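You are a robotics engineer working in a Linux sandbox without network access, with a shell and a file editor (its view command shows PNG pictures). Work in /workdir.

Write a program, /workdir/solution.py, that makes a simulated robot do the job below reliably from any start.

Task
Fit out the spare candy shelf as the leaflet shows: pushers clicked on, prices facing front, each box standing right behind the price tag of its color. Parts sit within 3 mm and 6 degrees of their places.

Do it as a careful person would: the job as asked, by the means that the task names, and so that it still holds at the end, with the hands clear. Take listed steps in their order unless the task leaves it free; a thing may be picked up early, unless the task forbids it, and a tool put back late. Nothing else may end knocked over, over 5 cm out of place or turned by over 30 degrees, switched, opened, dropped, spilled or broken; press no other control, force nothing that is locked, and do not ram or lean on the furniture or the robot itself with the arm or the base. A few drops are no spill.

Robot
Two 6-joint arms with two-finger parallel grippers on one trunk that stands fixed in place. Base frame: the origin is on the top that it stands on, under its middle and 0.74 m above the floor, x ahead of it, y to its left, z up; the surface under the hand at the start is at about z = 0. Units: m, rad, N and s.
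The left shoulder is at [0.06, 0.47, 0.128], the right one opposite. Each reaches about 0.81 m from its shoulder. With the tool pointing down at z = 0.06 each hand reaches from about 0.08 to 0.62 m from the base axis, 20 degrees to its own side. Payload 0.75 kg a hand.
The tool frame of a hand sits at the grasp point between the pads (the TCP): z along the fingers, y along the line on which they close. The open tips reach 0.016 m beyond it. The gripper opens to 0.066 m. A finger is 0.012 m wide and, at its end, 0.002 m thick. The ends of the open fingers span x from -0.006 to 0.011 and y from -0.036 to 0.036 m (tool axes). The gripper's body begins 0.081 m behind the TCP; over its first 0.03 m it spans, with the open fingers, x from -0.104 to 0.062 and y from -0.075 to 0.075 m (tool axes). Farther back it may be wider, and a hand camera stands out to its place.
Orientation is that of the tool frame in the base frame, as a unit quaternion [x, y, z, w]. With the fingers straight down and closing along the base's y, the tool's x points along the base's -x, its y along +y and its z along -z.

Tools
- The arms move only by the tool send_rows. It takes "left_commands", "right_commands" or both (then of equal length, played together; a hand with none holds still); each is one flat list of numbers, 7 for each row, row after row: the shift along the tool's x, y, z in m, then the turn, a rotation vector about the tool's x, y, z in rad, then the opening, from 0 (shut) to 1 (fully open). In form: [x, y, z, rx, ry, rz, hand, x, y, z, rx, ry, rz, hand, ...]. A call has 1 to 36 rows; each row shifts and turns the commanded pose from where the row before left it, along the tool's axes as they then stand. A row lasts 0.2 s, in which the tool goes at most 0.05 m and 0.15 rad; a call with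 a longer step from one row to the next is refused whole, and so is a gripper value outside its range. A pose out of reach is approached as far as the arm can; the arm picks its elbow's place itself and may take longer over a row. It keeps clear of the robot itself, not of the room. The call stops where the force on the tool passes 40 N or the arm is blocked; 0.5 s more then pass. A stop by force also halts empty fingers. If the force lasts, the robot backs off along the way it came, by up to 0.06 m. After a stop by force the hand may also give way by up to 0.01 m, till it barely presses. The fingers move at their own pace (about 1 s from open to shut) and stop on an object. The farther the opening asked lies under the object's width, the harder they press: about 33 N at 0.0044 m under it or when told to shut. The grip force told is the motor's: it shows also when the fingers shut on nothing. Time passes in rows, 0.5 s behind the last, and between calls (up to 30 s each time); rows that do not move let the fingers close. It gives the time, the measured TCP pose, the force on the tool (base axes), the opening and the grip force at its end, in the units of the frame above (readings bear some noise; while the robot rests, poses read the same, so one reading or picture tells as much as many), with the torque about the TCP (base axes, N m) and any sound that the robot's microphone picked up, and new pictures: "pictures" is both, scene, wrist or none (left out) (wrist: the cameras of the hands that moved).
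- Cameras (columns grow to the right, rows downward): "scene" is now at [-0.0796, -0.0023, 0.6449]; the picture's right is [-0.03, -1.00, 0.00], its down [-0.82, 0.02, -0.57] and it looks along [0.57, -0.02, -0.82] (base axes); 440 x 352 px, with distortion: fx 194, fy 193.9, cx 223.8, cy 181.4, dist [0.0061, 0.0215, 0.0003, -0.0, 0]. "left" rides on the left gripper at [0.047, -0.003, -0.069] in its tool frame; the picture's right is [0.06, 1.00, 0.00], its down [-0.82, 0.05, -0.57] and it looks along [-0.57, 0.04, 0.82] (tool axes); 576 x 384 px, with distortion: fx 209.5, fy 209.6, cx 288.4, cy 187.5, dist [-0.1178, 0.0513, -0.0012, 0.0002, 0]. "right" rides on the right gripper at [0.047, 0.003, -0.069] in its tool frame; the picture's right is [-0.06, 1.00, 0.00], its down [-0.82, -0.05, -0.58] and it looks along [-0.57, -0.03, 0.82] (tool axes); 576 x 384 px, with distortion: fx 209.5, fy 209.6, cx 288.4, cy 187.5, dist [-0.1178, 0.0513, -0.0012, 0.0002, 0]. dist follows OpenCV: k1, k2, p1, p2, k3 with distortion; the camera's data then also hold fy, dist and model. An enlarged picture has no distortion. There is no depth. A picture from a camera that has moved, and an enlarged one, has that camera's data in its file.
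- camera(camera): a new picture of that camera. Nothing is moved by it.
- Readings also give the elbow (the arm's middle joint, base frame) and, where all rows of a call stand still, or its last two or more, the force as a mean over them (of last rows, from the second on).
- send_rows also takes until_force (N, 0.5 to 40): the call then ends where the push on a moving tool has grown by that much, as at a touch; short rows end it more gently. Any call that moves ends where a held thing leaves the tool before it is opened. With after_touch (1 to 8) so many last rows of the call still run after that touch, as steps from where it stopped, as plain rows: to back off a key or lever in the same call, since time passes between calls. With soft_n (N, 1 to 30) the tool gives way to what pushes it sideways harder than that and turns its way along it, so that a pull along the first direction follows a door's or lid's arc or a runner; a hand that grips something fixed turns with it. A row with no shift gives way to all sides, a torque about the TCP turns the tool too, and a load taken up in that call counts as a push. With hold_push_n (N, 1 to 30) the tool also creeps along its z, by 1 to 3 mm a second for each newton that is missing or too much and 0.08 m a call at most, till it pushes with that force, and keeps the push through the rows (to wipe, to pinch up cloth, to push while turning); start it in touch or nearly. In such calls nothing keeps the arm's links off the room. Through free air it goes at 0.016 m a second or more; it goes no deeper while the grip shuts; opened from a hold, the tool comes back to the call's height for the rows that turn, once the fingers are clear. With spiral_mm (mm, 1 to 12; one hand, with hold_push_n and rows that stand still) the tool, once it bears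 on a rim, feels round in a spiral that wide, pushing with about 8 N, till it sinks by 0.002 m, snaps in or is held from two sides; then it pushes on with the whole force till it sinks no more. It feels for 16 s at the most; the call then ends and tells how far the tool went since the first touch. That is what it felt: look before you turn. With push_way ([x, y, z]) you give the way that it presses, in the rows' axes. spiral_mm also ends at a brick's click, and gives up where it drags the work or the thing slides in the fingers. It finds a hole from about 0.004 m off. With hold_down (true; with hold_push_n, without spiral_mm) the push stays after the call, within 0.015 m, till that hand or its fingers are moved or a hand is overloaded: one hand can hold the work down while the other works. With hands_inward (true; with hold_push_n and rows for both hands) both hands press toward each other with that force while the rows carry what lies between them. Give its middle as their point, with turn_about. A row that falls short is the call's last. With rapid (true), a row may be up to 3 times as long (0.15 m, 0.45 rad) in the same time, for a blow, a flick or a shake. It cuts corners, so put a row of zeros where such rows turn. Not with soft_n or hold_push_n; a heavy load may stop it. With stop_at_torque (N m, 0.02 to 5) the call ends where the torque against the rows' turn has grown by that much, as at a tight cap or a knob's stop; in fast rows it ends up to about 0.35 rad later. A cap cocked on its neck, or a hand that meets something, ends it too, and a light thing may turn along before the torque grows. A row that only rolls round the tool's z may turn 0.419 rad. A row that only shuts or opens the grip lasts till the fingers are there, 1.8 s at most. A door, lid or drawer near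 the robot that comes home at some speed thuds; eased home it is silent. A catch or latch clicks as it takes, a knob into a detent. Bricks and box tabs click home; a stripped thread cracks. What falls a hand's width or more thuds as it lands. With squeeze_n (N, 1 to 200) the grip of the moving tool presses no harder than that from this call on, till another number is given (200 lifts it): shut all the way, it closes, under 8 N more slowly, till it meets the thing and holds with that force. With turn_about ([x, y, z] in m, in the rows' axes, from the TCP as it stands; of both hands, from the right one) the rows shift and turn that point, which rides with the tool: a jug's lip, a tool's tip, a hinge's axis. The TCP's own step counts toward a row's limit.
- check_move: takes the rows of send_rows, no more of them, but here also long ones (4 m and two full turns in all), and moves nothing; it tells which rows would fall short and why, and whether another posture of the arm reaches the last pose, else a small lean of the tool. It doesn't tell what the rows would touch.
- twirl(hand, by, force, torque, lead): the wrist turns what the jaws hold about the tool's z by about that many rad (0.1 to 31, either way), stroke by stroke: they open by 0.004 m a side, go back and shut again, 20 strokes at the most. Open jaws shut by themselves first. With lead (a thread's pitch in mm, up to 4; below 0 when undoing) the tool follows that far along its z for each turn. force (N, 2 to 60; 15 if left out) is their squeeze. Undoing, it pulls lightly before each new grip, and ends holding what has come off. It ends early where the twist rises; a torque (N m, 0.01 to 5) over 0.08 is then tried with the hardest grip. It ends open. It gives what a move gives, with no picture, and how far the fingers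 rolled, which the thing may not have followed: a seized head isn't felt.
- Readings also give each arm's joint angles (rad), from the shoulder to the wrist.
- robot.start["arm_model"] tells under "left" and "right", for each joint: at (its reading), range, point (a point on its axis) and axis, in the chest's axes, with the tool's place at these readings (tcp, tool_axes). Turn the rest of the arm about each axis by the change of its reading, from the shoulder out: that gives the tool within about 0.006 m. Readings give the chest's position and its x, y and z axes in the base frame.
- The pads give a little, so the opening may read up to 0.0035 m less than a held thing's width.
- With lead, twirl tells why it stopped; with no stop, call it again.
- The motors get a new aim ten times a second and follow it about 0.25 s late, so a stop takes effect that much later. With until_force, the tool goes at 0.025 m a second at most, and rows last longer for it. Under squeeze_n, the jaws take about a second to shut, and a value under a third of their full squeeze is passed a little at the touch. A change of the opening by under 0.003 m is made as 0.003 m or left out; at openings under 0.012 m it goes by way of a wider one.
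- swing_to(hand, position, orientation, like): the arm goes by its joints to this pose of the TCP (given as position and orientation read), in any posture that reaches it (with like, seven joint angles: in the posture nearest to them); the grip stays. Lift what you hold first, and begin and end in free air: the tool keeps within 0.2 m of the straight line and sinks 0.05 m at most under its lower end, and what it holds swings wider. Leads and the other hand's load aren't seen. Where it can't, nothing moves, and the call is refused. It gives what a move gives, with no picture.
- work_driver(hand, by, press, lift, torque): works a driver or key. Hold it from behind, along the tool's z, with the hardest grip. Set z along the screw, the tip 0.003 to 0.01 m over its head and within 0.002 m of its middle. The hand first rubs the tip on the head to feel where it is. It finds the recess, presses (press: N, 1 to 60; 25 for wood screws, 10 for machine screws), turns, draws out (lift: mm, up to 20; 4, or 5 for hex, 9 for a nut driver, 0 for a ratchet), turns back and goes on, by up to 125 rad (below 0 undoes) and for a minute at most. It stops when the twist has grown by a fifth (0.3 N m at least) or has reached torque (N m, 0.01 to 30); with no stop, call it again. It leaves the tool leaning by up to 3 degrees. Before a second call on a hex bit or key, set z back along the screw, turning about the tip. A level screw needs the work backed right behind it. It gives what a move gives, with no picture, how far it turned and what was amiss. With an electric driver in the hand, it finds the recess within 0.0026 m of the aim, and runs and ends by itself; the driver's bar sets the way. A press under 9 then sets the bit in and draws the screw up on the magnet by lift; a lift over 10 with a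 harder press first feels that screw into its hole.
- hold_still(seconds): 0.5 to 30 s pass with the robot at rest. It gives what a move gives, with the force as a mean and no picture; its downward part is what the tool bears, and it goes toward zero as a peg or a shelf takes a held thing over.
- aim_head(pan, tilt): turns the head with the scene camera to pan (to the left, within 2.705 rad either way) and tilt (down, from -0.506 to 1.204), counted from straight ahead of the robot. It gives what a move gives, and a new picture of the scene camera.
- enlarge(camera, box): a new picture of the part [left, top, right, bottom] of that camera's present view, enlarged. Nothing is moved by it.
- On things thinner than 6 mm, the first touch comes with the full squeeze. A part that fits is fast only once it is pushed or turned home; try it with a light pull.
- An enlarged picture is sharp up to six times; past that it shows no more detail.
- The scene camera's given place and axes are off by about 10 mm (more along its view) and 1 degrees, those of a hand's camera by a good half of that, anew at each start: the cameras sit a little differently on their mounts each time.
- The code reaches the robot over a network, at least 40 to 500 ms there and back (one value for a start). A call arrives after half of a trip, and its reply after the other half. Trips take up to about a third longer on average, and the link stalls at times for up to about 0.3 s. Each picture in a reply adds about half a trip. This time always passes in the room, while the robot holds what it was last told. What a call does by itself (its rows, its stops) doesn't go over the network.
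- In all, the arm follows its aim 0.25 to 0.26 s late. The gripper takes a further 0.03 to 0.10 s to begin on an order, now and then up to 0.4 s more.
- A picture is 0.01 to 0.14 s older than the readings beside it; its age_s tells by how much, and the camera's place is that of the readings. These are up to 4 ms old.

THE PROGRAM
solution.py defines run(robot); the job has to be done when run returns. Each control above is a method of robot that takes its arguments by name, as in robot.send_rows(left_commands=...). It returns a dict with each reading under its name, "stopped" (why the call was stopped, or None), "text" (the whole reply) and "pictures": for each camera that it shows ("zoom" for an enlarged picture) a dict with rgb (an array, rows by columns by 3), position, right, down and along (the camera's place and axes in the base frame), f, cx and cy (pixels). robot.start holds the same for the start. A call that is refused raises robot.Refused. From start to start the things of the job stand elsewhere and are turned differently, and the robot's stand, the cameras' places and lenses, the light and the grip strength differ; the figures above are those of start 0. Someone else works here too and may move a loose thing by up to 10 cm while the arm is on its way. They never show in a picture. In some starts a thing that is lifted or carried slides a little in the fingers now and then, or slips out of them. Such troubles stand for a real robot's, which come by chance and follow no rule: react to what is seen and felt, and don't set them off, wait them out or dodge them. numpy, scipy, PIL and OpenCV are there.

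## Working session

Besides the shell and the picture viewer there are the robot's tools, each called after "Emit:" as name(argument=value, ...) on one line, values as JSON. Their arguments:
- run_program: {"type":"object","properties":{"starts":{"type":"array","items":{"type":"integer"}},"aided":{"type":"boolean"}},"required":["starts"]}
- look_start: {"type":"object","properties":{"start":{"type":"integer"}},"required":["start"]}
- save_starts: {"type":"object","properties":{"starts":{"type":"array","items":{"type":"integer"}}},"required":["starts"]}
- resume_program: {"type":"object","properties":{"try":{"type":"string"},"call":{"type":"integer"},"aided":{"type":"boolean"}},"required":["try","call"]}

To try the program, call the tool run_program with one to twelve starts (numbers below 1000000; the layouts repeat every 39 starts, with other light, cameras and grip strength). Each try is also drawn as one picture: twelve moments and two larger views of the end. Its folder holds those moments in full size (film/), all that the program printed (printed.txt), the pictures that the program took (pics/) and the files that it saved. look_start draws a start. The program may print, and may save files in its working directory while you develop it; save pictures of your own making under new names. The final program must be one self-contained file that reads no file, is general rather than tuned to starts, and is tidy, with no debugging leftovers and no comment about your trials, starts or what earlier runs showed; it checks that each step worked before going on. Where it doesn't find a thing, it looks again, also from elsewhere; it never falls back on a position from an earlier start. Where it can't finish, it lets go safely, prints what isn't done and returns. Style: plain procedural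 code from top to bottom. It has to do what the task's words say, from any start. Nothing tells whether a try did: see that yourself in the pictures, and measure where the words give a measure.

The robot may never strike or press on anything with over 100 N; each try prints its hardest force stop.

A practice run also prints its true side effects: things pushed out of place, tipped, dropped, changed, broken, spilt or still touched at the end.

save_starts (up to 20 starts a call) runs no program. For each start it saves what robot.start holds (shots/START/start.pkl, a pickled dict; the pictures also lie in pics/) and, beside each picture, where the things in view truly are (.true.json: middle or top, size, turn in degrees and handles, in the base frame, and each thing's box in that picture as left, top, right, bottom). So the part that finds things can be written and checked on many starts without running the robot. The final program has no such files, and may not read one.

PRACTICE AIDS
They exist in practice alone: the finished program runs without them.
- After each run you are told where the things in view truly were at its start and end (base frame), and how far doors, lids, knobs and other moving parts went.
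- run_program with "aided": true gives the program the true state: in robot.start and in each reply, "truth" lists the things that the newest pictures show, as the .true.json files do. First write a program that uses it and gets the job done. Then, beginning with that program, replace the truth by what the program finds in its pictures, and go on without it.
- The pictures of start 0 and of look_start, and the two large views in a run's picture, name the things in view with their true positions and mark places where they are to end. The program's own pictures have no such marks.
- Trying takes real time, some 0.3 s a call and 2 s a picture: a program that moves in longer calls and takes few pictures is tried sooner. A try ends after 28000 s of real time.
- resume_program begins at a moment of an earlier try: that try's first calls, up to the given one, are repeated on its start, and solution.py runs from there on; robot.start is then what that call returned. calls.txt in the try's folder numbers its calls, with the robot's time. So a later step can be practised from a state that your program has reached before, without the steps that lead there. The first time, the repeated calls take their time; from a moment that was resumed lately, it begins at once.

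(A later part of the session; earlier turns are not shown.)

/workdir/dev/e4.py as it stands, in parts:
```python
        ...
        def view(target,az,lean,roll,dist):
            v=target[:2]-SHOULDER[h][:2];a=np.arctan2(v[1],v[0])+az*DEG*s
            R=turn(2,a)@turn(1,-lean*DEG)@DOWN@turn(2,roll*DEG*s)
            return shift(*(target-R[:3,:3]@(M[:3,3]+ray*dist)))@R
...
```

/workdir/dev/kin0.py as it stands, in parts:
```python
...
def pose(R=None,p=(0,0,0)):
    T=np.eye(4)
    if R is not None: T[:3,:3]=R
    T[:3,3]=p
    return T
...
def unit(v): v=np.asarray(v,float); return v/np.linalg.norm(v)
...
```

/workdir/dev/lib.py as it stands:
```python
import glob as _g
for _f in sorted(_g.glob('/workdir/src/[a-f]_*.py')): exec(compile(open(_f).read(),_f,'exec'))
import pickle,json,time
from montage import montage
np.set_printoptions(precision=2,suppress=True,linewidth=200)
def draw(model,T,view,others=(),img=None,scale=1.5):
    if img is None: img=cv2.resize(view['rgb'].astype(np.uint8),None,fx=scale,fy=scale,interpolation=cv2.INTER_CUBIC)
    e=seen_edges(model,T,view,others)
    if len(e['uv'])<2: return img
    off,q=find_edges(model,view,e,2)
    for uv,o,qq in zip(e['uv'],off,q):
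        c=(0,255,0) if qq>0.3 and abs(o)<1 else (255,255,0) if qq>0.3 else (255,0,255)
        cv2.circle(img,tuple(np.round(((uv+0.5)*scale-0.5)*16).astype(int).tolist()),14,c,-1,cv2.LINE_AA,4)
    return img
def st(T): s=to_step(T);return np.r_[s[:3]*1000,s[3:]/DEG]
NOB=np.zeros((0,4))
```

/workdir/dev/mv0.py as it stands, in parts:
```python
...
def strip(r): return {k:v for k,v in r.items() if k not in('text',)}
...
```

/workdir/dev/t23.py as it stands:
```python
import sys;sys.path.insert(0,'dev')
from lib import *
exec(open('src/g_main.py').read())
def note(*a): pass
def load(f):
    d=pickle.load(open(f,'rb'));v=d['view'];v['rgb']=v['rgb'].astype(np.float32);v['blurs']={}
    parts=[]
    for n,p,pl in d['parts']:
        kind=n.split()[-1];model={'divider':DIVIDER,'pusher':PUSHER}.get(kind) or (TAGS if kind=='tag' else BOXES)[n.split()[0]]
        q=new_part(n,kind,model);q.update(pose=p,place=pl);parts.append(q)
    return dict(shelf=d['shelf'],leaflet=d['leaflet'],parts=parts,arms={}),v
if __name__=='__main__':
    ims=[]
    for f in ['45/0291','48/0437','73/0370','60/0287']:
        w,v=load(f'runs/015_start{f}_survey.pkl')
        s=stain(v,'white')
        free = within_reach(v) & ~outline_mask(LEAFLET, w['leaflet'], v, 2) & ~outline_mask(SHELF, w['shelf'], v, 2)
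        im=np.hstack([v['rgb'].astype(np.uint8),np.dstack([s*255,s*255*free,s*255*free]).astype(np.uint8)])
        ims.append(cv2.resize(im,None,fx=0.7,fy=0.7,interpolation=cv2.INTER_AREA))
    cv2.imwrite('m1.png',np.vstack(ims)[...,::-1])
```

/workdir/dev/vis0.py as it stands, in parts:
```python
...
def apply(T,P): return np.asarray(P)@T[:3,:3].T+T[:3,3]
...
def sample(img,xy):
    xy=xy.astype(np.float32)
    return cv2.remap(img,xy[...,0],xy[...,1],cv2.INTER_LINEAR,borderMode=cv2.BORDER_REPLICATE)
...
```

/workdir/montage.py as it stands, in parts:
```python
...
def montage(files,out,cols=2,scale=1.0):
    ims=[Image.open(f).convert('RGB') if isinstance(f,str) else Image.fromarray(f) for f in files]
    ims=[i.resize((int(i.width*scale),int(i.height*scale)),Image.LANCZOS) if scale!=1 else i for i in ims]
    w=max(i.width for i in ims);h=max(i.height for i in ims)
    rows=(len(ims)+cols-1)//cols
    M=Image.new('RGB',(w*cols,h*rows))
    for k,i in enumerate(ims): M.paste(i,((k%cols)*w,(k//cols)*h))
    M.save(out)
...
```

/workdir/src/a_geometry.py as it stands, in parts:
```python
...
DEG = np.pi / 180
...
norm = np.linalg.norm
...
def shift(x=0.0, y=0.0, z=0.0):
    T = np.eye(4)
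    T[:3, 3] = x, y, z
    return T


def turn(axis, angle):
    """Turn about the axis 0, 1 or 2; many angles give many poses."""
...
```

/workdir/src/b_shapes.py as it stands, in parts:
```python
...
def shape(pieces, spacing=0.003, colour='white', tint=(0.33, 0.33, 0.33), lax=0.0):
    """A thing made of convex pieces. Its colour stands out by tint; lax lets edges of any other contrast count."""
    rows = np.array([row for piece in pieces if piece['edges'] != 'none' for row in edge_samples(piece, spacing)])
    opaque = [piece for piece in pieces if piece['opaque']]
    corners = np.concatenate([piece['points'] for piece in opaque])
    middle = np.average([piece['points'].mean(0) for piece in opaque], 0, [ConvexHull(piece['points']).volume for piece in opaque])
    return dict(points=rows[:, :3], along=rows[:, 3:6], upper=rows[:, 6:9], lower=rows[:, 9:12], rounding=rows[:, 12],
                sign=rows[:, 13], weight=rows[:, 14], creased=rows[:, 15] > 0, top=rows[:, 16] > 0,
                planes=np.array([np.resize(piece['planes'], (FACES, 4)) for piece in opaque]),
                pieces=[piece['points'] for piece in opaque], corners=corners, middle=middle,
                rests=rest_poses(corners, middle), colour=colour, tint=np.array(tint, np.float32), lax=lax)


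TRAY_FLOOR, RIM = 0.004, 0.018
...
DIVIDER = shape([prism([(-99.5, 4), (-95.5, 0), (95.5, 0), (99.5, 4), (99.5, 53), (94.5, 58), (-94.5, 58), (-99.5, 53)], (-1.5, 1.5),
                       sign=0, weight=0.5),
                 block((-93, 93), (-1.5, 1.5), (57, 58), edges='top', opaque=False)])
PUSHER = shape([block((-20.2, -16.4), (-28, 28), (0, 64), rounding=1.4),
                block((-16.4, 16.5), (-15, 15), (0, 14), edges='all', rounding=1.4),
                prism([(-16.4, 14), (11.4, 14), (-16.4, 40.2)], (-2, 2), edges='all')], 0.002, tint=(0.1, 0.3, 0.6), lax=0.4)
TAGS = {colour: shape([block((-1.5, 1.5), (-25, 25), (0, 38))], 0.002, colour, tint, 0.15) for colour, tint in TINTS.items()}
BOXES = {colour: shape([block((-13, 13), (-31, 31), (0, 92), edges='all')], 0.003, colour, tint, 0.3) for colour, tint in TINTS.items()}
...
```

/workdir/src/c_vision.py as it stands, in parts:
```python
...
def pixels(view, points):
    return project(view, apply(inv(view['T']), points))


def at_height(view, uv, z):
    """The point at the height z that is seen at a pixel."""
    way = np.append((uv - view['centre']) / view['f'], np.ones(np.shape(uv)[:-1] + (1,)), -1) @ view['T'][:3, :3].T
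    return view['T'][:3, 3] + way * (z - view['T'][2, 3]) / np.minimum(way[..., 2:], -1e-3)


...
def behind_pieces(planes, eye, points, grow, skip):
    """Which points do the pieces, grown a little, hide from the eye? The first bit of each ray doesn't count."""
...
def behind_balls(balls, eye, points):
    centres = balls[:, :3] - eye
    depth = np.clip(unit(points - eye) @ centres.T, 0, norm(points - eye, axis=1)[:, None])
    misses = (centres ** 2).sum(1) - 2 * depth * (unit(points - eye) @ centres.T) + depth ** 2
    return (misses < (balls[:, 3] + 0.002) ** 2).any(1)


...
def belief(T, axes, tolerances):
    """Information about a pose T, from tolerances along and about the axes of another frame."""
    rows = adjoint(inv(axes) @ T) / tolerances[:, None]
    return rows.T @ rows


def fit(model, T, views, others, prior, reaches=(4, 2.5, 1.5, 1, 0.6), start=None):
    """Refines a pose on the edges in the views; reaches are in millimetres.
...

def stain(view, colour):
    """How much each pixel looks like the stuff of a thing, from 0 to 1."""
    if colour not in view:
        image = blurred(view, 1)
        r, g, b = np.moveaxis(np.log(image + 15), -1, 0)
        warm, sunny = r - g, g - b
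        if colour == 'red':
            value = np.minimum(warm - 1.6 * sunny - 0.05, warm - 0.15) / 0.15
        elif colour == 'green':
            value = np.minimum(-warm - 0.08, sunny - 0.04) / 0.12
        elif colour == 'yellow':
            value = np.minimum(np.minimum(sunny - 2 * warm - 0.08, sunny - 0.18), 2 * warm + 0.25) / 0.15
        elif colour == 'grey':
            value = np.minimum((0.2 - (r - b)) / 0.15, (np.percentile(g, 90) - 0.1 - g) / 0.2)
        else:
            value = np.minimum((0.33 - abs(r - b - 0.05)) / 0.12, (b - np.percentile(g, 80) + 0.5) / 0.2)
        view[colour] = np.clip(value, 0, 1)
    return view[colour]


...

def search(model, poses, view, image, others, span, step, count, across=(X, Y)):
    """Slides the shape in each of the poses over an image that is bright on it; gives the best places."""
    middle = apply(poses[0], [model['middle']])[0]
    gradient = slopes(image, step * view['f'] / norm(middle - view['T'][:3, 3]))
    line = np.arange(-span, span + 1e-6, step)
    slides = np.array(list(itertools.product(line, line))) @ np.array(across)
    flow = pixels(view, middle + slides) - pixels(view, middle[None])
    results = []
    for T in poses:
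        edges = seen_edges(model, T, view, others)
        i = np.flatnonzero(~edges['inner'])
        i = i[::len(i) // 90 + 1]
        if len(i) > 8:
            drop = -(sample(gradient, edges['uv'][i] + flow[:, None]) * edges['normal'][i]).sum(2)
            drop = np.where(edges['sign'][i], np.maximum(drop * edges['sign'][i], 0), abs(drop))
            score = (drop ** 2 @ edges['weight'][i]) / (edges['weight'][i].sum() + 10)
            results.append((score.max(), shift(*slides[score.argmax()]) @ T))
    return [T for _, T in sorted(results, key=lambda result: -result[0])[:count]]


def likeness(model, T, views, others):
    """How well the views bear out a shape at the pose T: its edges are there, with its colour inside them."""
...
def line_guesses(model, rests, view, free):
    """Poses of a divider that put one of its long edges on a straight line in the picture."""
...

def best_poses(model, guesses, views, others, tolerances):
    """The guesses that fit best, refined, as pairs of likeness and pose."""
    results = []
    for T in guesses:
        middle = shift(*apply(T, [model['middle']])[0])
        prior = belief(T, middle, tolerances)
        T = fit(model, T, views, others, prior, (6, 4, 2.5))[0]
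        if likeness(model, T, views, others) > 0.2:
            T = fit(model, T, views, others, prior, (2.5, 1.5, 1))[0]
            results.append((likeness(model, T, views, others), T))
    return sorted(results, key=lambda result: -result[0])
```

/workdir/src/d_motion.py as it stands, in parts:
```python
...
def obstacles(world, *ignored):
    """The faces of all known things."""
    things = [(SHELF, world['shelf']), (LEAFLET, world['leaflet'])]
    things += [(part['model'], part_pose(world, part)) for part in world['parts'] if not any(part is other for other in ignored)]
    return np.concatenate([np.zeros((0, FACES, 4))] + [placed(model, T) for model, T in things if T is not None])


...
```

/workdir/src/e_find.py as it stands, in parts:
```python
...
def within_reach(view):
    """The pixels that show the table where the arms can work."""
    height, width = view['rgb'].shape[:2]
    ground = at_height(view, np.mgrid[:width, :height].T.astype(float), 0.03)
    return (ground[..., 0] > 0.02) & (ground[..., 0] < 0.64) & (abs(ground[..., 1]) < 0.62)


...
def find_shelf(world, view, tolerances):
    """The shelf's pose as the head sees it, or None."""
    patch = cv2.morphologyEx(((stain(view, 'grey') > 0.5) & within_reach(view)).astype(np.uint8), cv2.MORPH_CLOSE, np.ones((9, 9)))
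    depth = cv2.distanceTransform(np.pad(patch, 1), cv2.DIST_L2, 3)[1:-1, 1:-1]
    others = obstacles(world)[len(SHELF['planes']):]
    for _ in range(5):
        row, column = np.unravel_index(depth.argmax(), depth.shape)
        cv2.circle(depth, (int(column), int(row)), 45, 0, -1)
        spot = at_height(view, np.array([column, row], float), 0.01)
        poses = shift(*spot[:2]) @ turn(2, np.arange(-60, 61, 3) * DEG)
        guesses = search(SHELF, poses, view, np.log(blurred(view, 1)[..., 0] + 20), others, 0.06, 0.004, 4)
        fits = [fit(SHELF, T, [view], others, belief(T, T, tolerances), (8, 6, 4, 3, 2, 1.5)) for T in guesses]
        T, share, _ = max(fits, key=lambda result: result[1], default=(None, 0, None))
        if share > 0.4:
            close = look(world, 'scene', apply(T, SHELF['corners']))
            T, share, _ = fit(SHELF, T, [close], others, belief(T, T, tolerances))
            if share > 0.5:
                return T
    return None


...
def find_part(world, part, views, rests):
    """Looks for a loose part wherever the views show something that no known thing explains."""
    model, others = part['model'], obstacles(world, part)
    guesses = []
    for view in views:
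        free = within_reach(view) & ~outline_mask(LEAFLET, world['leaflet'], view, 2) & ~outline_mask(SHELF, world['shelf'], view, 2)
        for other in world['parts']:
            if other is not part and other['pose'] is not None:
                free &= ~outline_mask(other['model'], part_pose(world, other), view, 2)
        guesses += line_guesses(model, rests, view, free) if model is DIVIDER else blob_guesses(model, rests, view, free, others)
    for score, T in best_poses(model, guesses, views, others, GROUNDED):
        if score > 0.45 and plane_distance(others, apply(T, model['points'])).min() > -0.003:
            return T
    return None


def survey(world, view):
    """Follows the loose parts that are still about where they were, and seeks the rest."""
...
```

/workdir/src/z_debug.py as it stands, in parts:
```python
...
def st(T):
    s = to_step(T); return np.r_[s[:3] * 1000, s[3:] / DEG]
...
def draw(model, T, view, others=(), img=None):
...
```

```bash
cd /workdir && rm -rf src_v2 && cp -r src src_v2 && cat > dev/ed.py <<'E'
def edit(path, *pairs):
    s = open(path).read()
    for a, b in pairs:
        assert s.count(a) == 1, (s.count(a), a)
        s = s.replace(a, b)
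    open(path, 'w').write(s)
def swap(path, name, text):
    """replace a top-level function"""
    import re
    s = open(path).read()
    m = re.search(r'^def %s\(.*?(?=\n\n\n|\n*\Z)' % name, s, re.S | re.M)
    assert m, name
    open(path, 'w').write(s[:m.start()] + text.strip('\n') + s[m.end():])
E
cat > /tmp/e1.py <<'E'
exec(open('dev/ed.py').read())
f='src/c_vision.py'
edit(f,
('def stain(view, colour):\n    """How much each pixel looks like the stuff of a thing, from 0 to 1."""','def stain(view, colour, most=1):\n    """How much each pixel looks like the stuff of a thing: 0 is not at all, 1 or more is clearly."""'),
("        view[colour] = np.clip(value, 0, 1)\n    return view[colour]","        view[colour] = value\n    return np.clip(view[colour], 0, most)"),
("def search(model, poses, view, image, others, span, step, count, across=(X, Y)):\n    \"\"\"Slides the shape in each of the poses over an image that is bright on it; gives the best places.\"\"\"",
 "def ranked(results):\n    return sorted(results, key=lambda result: -result[0])\n\n\ndef search(model, poses, view, image, others, span, step, count):\n    \"\"\"Slides the shape in each of the poses over an image that is bright on it; gives the best places.\"\"\""),
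("@ np.array(across)","@ np.array([X, Y])"),
("    return [T for _, T in sorted(results, key=lambda result: -result[0])[:count]]","    return [T for _, T in ranked(results)[:count]]"),
)
swap(f,'blob_guesses','''
def peaks(image, apart, least, count):
    """The highest places of an image, as pixels."""
    image, found = image.astype(np.float32), []
    while len(found) < count and image.max() > least:
        row, column = np.unravel_index(image.argmax(), image.shape)
        cv2.circle(image, (int(column), int(row)), apart, 0, -1)
        found.append(np.array([column, row], float))
    return found


def blobs(model, view, free, count):
    """The free pixels at which a patch of a thing's colour and size stands out most from its ground."""
    scale = 16 * view['T'][2, 3] / (-view['T'][2, 2] * view['f'] * model['size'])
    layers = np.dstack([np.log(view['rgb'] + 15), 0.3 * stain(view, model['colour']) * free])
    small = cv2.GaussianBlur(cv2.resize(layers, None, fx=scale, fy=scale, interpolation=cv2.INTER_AREA), (0, 0), 0.8)
    ring = [np.roll(small, (round(10 * np.sin(angle)), round(10 * np.cos(angle))), (0, 1)) for angle in np.arange(0, 360, 30) * DEG]
    contrast = np.percentile(norm(small - np.array(ring), axis=3), 30, axis=0)
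    return [(uv + 0.5) / scale for uv in peaks(contrast * small[..., 3], 5, 0.008, count)]


def blob_guesses(model, rests, view, spots, others):
    """Poses of a thing that suit the patches of its colour at these pixels."""
    image, guesses = stain(view, model['colour'], 2.5) + stain(view, model['colour']) / 2, []
    for uv in spots:
        poses = []
        for rest in rests:
            spot = at_height(view, uv, apply(rest, [model['middle']])[0, 2] + TRAY_FLOOR)
            poses += list(shift(*spot[:2], TRAY_FLOOR) @ turn(2, np.arange(0, 360 if model is PUSHER else 180, 9) * DEG) @ rest)
        guesses += search(model, poses, view, image, others, 0.4 * model['size'], 0.0025, 4 + min(2 * len(rests), 20))
    return guesses
''')
swap(f,'best_poses','''
def best_poses(model, guesses, views, others, tolerances):
    """The guesses that fit best, refined, as pairs of likeness and pose."""
    results = []
    for guess in guesses:
        prior = belief(guess, shift(*apply(guess, [model['middle']])[0]), tolerances)
        T = fit(model, guess, views, others, prior, (6, 4, 2.5))[0]
        if likeness(model, T, views, others) > 0.2:
            T = fit(model, T, views, others, prior, (2.5, 1.5, 1))[0]
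            results.append((likeness(model, T, views, others), T))
    return ranked(results)
''')
edit('src/b_shapes.py',
("corners=corners, middle=middle,\n","corners=corners, middle=middle, size=norm(np.ptp(corners, axis=0)),\n"),
("edges='top', opaque=False)])\nPUSHER","edges='top', opaque=False)])\nDIVIDER['weight'] = DIVIDER['weight'] * np.where(abs(DIVIDER['along'][:, 0]) < 0.9, 3, 1)\nPUSHER"),
)
edit('src/e_find.py',
("""    for _ in range(5):
        row, column = np.unravel_index(depth.argmax(), depth.shape)
        cv2.circle(depth, (int(column), int(row)), 45, 0, -1)
        spot = at_height(view, np.array([column, row], float), 0.01)
        poses = shift(*spot[:2]) @ turn(2""","""    for uv in peaks(depth, 45, 0, 5):
        poses = shift(*at_height(view, uv, 0.01)[:2]) @ turn(2"""),
("""        guesses += line_guesses(model, rests, view, free) if model is DIVIDER else blob_guesses(model, rests, view, free, others)""",
"""        guesses += line_guesses(model, rests, view, free) if model is DIVIDER else blob_guesses(model, rests, view, blobs(model, view, free, 6), others)"""),
("(abs(ground[..., 1]) < 0.62)","(abs(ground[..., 1]) < 0.56)"),
)
E
python3 /tmp/e1.py && cat > dev/t24.py <<'E'
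from t23 import *
import glob
ims=[]
for d in sorted(glob.glob('runs/01[3-9]_*')+glob.glob('runs/02*'))[int(sys.argv[1])::2]:
    fs=sorted(glob.glob(d+'/*_survey.pkl'))
    if not fs: continue
    w,v=load(fs[0]);old=[p['pose'] for p in w['parts']]
    for p in w['parts']:p['pose']=None
    t0=time.time();survey(w,v);o=[];img=None
    for p in w['parts']:
        if p['pose'] is None:o.append('NONE');continue
        o.append('%.2f'%likeness(p['model'],p['pose'],[v],obstacles(w,p)))
        img=draw(p['model'],p['pose'],v,obstacles(w,p),img,1)
    print(d[5:],*o,'%.0fs'%(time.time()-t0),flush=True)
    c=pixels(v,w['shelf'][None,:3,3])[0].astype(int)
    ims.append(np.pad(img,((200,200),(200,200),(0,0)))[c[1]+50:c[1]+350,c[0]-240:c[0]+660])
montage(ims,f'm{1+int(sys.argv[1])}.png',2,0.9)
E
export OMP_NUM_THREADS=1 OPENBLAS_NUM_THREADS=1; cd /workdir; (PYTHONPATH=dev:. python3 dev/t24.py 0 & PYTHONPATH=dev:. python3 dev/t24.py 1; wait)
```

```text
Traceback (most recent call last):
Traceback (most recent call last):
  File "/workdir/dev/t24.py", line 1, in <module>
    from t23 import *
  File "/workdir/dev/t23.py", line 2, in <module>
    from lib import *
  File "/workdir/dev/lib.py", line 2, in <module>
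    for _f in sorted(_g.glob('/workdir/src/[a-f]_*.py')): exec(compile(open(_f).read(),_f,'exec'))
                                                          ~~~~^^^^^^^^^^^^^^^^^^^^^^^^^^^^^^^^^^^^
  File "/workdir/src/a_geometry.py", line 7, in <module>
    import cv2
ModuleNotFoundError: No module named 'cv2'
  File "/workdir/dev/t24.py", line 1, in <module>
    from t23 import *
  File "/workdir/dev/t23.py", line 2, in <module>
    from lib import *
  File "/workdir/dev/lib.py", line 2, in <module>
    for _f in sorted(_g.glob('/workdir/src/[a-f]_*.py')): exec(compile(open(_f).read(),_f,'exec'))
                                                          ~~~~^^^^^^^^^^^^^^^^^^^^^^^^^^^^^^^^^^^^
  File "/workdir/src/a_geometry.py", line 7, in <module>
    import cv2
ModuleNotFoundError: No module named 'cv2'
```

```bash
cd /workdir; export OMP_NUM_THREADS=1 OPENBLAS_NUM_THREADS=1; (python3 dev/t24.py 0 & python3 dev/t24.py 1; wait)
```

```text
013_start13 0.70 0.68 0.76 0.70 0.67 0.76 0.66 0.80 0.70 0.60 0.78 14s
013_start0 0.70 0.62 0.75 0.70 0.59 0.65 0.76 0.80 0.74 0.66 0.83 14s
013_start5 0.78 0.71 0.77 0.70 0.66 0.63 0.73 0.80 0.69 0.62 0.76 14s
014_start0 0.70 0.63 0.75 0.70 0.60 0.65 0.77 0.80 0.73 0.65 0.83 14s
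014_start13 0.72 0.68 0.77 0.71 0.66 0.77 0.68 0.79 0.70 0.60 0.78 14s
014_start21 0.75 0.72 0.64 0.64 0.63 0.69 0.76 0.79 0.63 0.49 0.76 16s
014_start5 0.78 0.72 0.77 0.70 0.66 0.63 0.73 0.80 0.69 0.62 0.76 13s
014_start31 0.67 0.66 0.79 0.75 0.64 0.68 0.78 0.79 0.74 0.68 0.81 15s
015_start31 0.67 0.67 0.80 0.75 0.64 0.68 0.79 0.79 0.74 0.68 0.81 14s
014_start7 0.72 0.71 0.79 0.76 0.72 0.68 0.80 0.73 0.76 0.62 0.75 16s
015_start45 0.62 0.59 0.78 0.67 0.67 0.67 0.78 0.76 0.70 0.67 0.75 16s
015_start44 0.72 0.67 0.91 0.90 0.86 0.71 0.78 0.80 0.72 0.68 0.80 14s
015_start50 0.65 0.60 0.70 0.69 0.64 0.67 0.78 0.78 0.78 0.67 0.78 15s
015_start48 0.64 0.58 0.76 0.70 0.69 0.66 0.78 0.80 0.77 0.72 0.80 15s
015_start60 0.72 0.67 0.65 0.60 0.57 0.62 0.77 0.73 0.74 0.55 0.74 15s
015_start51 0.78 0.65 0.82 0.73 0.66 0.72 0.80 0.79 0.72 0.68 0.80 16s
015_start71 0.74 0.69 0.77 0.69 0.65 0.62 0.67 0.77 0.69 0.61 0.72 16s
015_start73 0.64 0.64 0.77 0.75 0.59 0.61 0.78 0.75 0.74 0.64 0.77 15s
```

View /workdir/m1.png

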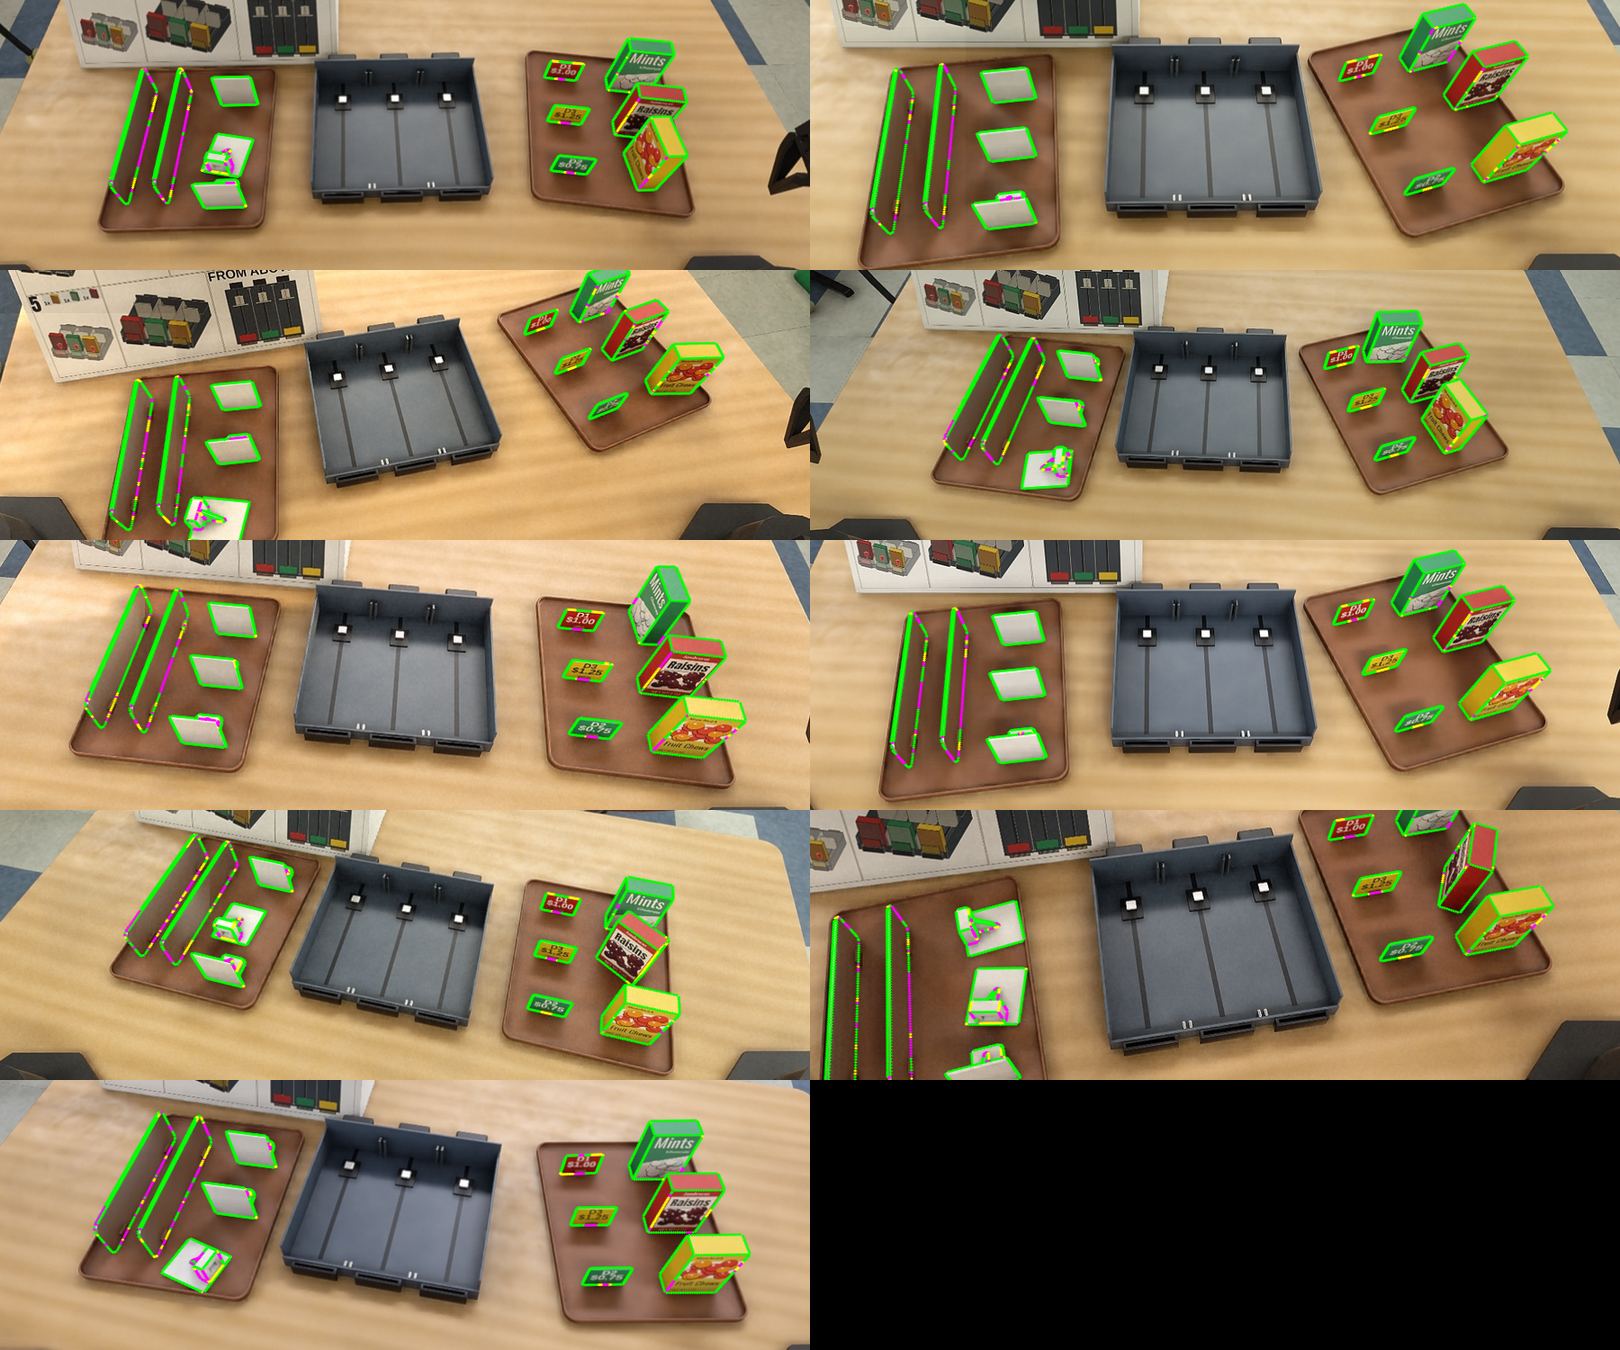

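```bash
cd /workdir; cat > dev/t25.py <<'E'
from t23 import *
import glob
def loadv(f):
    d=pickle.load(open(f,'rb'))
    for v in d['views']: v['rgb']=v['rgb'].astype(np.float32);v['blurs']={}
    d['model']={'divider':DIVIDER,'pusher':PUSHER}.get(d['kind']) or (TAGS if d['kind']=='tag' else BOXES)[d['colour']]
    return d
if __name__=='__main__':
    rows=[]
    for run in ('015_start31','015_start50'):
        best={}
        for f in sorted(glob.glob(f'runs/{run}/*_grip.pkl')):
            d=loadv(f)
            if d['kind'] not in('tag','box'):continue
            m=d['model'];lo,hi=m['corners'].min(0),m['corners'].max(0)
            for v in d['views']:
              for T in (d['T'],d['T']@turn(2,np.pi))[:1+(d['kind']=='box')]:
                g=np.array([(lo[0],y,z) for z in np.linspace(hi[2],0,200) for y in np.linspace(hi[1],lo[1],200)])
                P=apply(T,g);eye=v['T'][:3,3];c=unit(P.mean(0)-eye)@T[:3,0]
                s=c*(~behind_balls(v['balls'],eye,P[::97])).mean()**2
                k=d['kind'],d['colour']
                if s>best.get(k,(0,))[0]:best[k]=s,sample(v['rgb'],pixels(v,P).reshape(200,200,2))
        rows.append(np.hstack([best[k][1] for k in sorted(best)]))
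    w,v=load(sorted(glob.glob('runs/015_start31/*_survey.pkl'))[-1]);r=[]
    for p in sorted(w['parts'][5:],key=lambda p:(p['kind'],p['model']['colour'])):
        m=p['model'];lo,hi=m['corners'].min(0),m['corners'].max(0)
        g=np.array([(lo[0],y,z) for z in np.linspace(hi[2],0,200) for y in np.linspace(hi[1],lo[1],200)])
        r.append(sample(v['rgb'],pixels(v,apply(p['pose'],g)).reshape(200,200,2)))
    cv2.imwrite('m1.png',np.vstack(rows+[np.hstack(r)])[...,::-1])
E
rm m1.png; python3 dev/t25.py
```

```text
[ WARN:0@3.796] global loadsave.cpp:1063 imwrite_ Unsupported depth image for selected encoder is fallbacked to CV_8U.
```

View /workdir/m1.png

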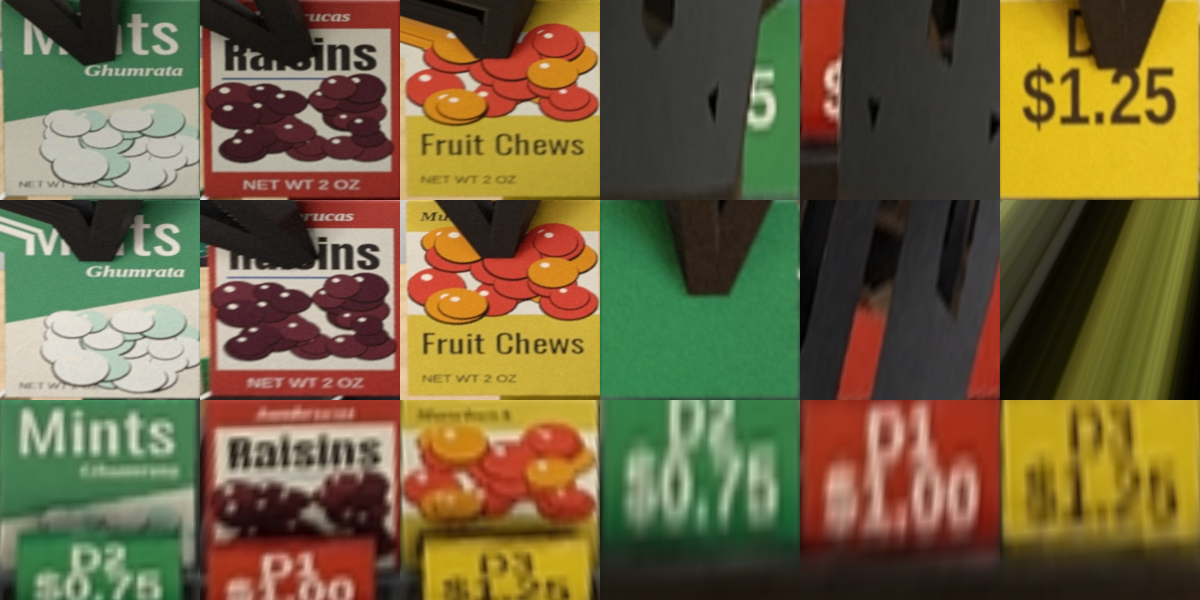

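```bash
cd /workdir; python3 - <<'E'
import sys;sys.path.insert(0,'dev')
from t23 import *
import glob
ims=[]
for r in (31,44,50,51):
    w,v=load(sorted(glob.glob(f'runs/015_start{r}/*_survey.pkl'))[-1])
    c=pixels(v,w['shelf'][None,:3,3])[0].astype(int)
    ims.append(cv2.resize(v['rgb'][c[1]-110:c[1]+130,c[0]-140:c[0]+140].astype(np.uint8),None,fx=1.4,fy=1.4))
cv2.imwrite('m1.png',np.hstack(ims)[...,::-1])
for r in (31,44,50,51):
    w,v=load(sorted(glob.glob(f'runs/015_start{r}/*_survey.pkl'))[0]);print([st(p['pose'])[5].round() for p in w['parts'][5:8]])
E
```

```text
[np.float64(17.0), np.float64(16.0), np.float64(17.0)]
[np.float64(17.0), np.float64(16.0), np.float64(16.0)]
[np.float64(-178.0), np.float64(-178.0), np.float64(2.0)]
[np.float64(12.0), np.float64(12.0), np.float64(12.0)]
```

View /workdir/m1.png

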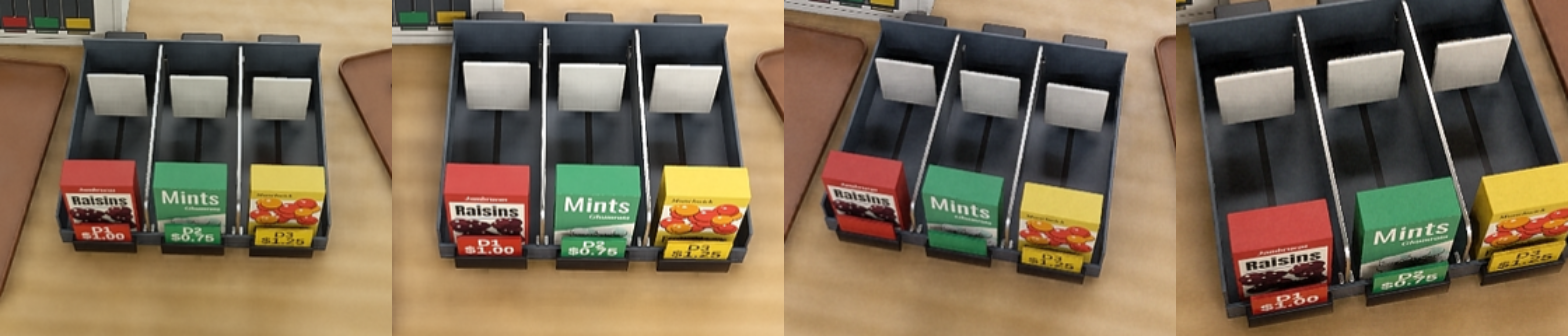

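```bash
cd /workdir; cat >> src/c_vision.py <<'E'


def print_bands(model, T, view, others):
    """How purely the lower, middle and upper band of a thing's front show its own colour; None if the view doesn't show it."""
    low, high = model['corners'].min(0), model['corners'].max(0)
    heights = np.array([[0.22], [0.51], [0.78]]) + np.linspace(-0.1, 0.1, 6)
    points = apply(T, [(low[0], y * high[1], z * high[2]) for z in heights.ravel() for y in np.linspace(-0.7, 0.7, 24)])
    eye, uv = view['T'][:3, 3], pixels(view, points)
    seen = ~behind_pieces(others, eye, points, 0.0005, 0.002) & ~behind_balls(view['balls'], eye, points)
    seen &= (uv > 4).all(1) & (uv < np.array(view['rgb'].shape[1::-1]) - 5).all(1) & (unit(points - eye) @ T[:3, 0] > 0.3)
    if seen.mean() < 0.45 or sample(stain(view, model['colour']), uv[None])[0, seen].mean() < 0.15:
        return None
    purity = sample(view['rgb'], uv[None])[0] @ model['tint']
    purity = np.clip(purity / max(np.percentile(purity[seen], 85), 10), 0, 1)
    return np.where(seen, purity, purity[seen].mean() - 0.12).reshape(3, -1).mean(1)
E
cat > dev/t26.py <<'E'
from t25 import *
R={}
for run in sorted(glob.glob('runs/015_*')):
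    fs=sorted(glob.glob(run+'/*_survey.pkl'))
    for f in fs[:1]+fs[-1:]:
        w,v=load(f)
        for p in w['parts'][5:]:
            for T in (p['pose'],p['pose']@turn(2,np.pi)):
                b=print_bands(p['model'],T,v,obstacles(w,p))
                if b is not None:R.setdefault((p['kind'],p['model']['colour'],'head',bool(p['place']),bool(p['place']) and '50' in run),[]).append(b)
    for f in sorted(glob.glob(run+'/*_grip.pkl')):
        d=loadv(f)
        if d['kind'] not in('tag','box'):continue
        for v in d['views']:
            for k in (0,1):
                b=print_bands(d['model'],d['T']@turn(2,np.pi*k),v,d['others'])
                if b is not None:R.setdefault((d['kind'],d['colour'],'held',False,d['kind']=='tag' and bool(k)!=('50' in run and d['colour']!='yellow')),[]).append(b)
for k in sorted(R):
    a=np.array(R[k]);print(k,len(a),'mid',a[:,1].min().round(2),a[:,1].max().round(2),'low-up',(a[:,0]-a[:,2]).min().round(2),np.median(a[:,0]-a[:,2]).round(2),(a[:,0]-a[:,2]).max().round(2))
E
python3 dev/t26.py
```

```text
('box', 'green', 'head', False, False) 14 mid 0.59 0.65 low-up -0.69 -0.5 -0.12
('box', 'green', 'head', True, False) 3 mid 0.35 0.63 low-up -0.47 -0.13 -0.0
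('box', 'green', 'head', True, True) 1 mid 0.64 0.64 low-up -0.18 -0.18 -0.18
('box', 'green', 'held', False, False) 21 mid 0.28 0.68 low-up -0.44 -0.36 -0.09
('box', 'red', 'head', False, False) 13 mid 0.43 0.54 low-up 0.14 0.33 0.36
('box', 'red', 'head', True, False) 3 mid 0.43 0.64 low-up 0.19 0.24 0.24
('box', 'red', 'head', True, True) 1 mid 0.43 0.43 low-up 0.09 0.09 0.09
('box', 'red', 'held', False, False) 19 mid 0.46 0.57 low-up 0.14 0.32 0.41
('box', 'yellow', 'head', False, False) 11 mid 0.46 0.53 low-up 0.19 0.28 0.32
('box', 'yellow', 'head', True, False) 3 mid 0.43 0.47 low-up -0.31 -0.2 -0.19
('box', 'yellow', 'head', True, True) 1 mid 0.41 0.41 low-up -0.24 -0.24 -0.24
('box', 'yellow', 'held', False, False) 18 mid 0.4 0.6 low-up 0.19 0.33 0.46
('tag', 'green', 'head', False, False) 11 mid 0.4 0.57 low-up -0.15 -0.11 -0.05
('tag', 'green', 'head', True, False) 3 mid 0.52 0.61 low-up -0.21 -0.19 -0.08
('tag', 'green', 'head', True, True) 1 mid 0.89 0.89 low-up -0.31 -0.31 -0.31
('tag', 'green', 'held', False, True) 12 mid 0.91 0.99 low-up -0.17 0.02 0.15
('tag', 'red', 'head', False, False) 14 mid 0.17 0.23 low-up 0.14 0.18 0.26
('tag', 'red', 'head', True, False) 3 mid 0.19 0.3 low-up -0.29 -0.25 -0.21
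('tag', 'red', 'head', True, True) 1 mid 0.95 0.95 low-up -0.29 -0.29 -0.29
('tag', 'red', 'held', False, False) 2 mid 0.39 0.4 low-up 0.31 0.32 0.33
('tag', 'red', 'held', False, True) 8 mid 0.92 0.98 low-up -0.08 0.04 0.11
('tag', 'yellow', 'head', False, False) 14 mid 0.65 0.76 low-up -0.17 -0.13 -0.09
('tag', 'yellow', 'head', True, False) 3 mid 0.67 0.69 low-up -0.31 -0.3 -0.25
('tag', 'yellow', 'head', True, True) 1 mid 0.69 0.69 low-up -0.29 -0.29 -0.29
('tag', 'yellow', 'held', False, False) 4 mid 0.64 0.65 low-up -0.09 0.19 0.19
('tag', 'yellow', 'held', False, True) 11 mid 0.88 0.96 low-up -0.16 0.04 0.12
```

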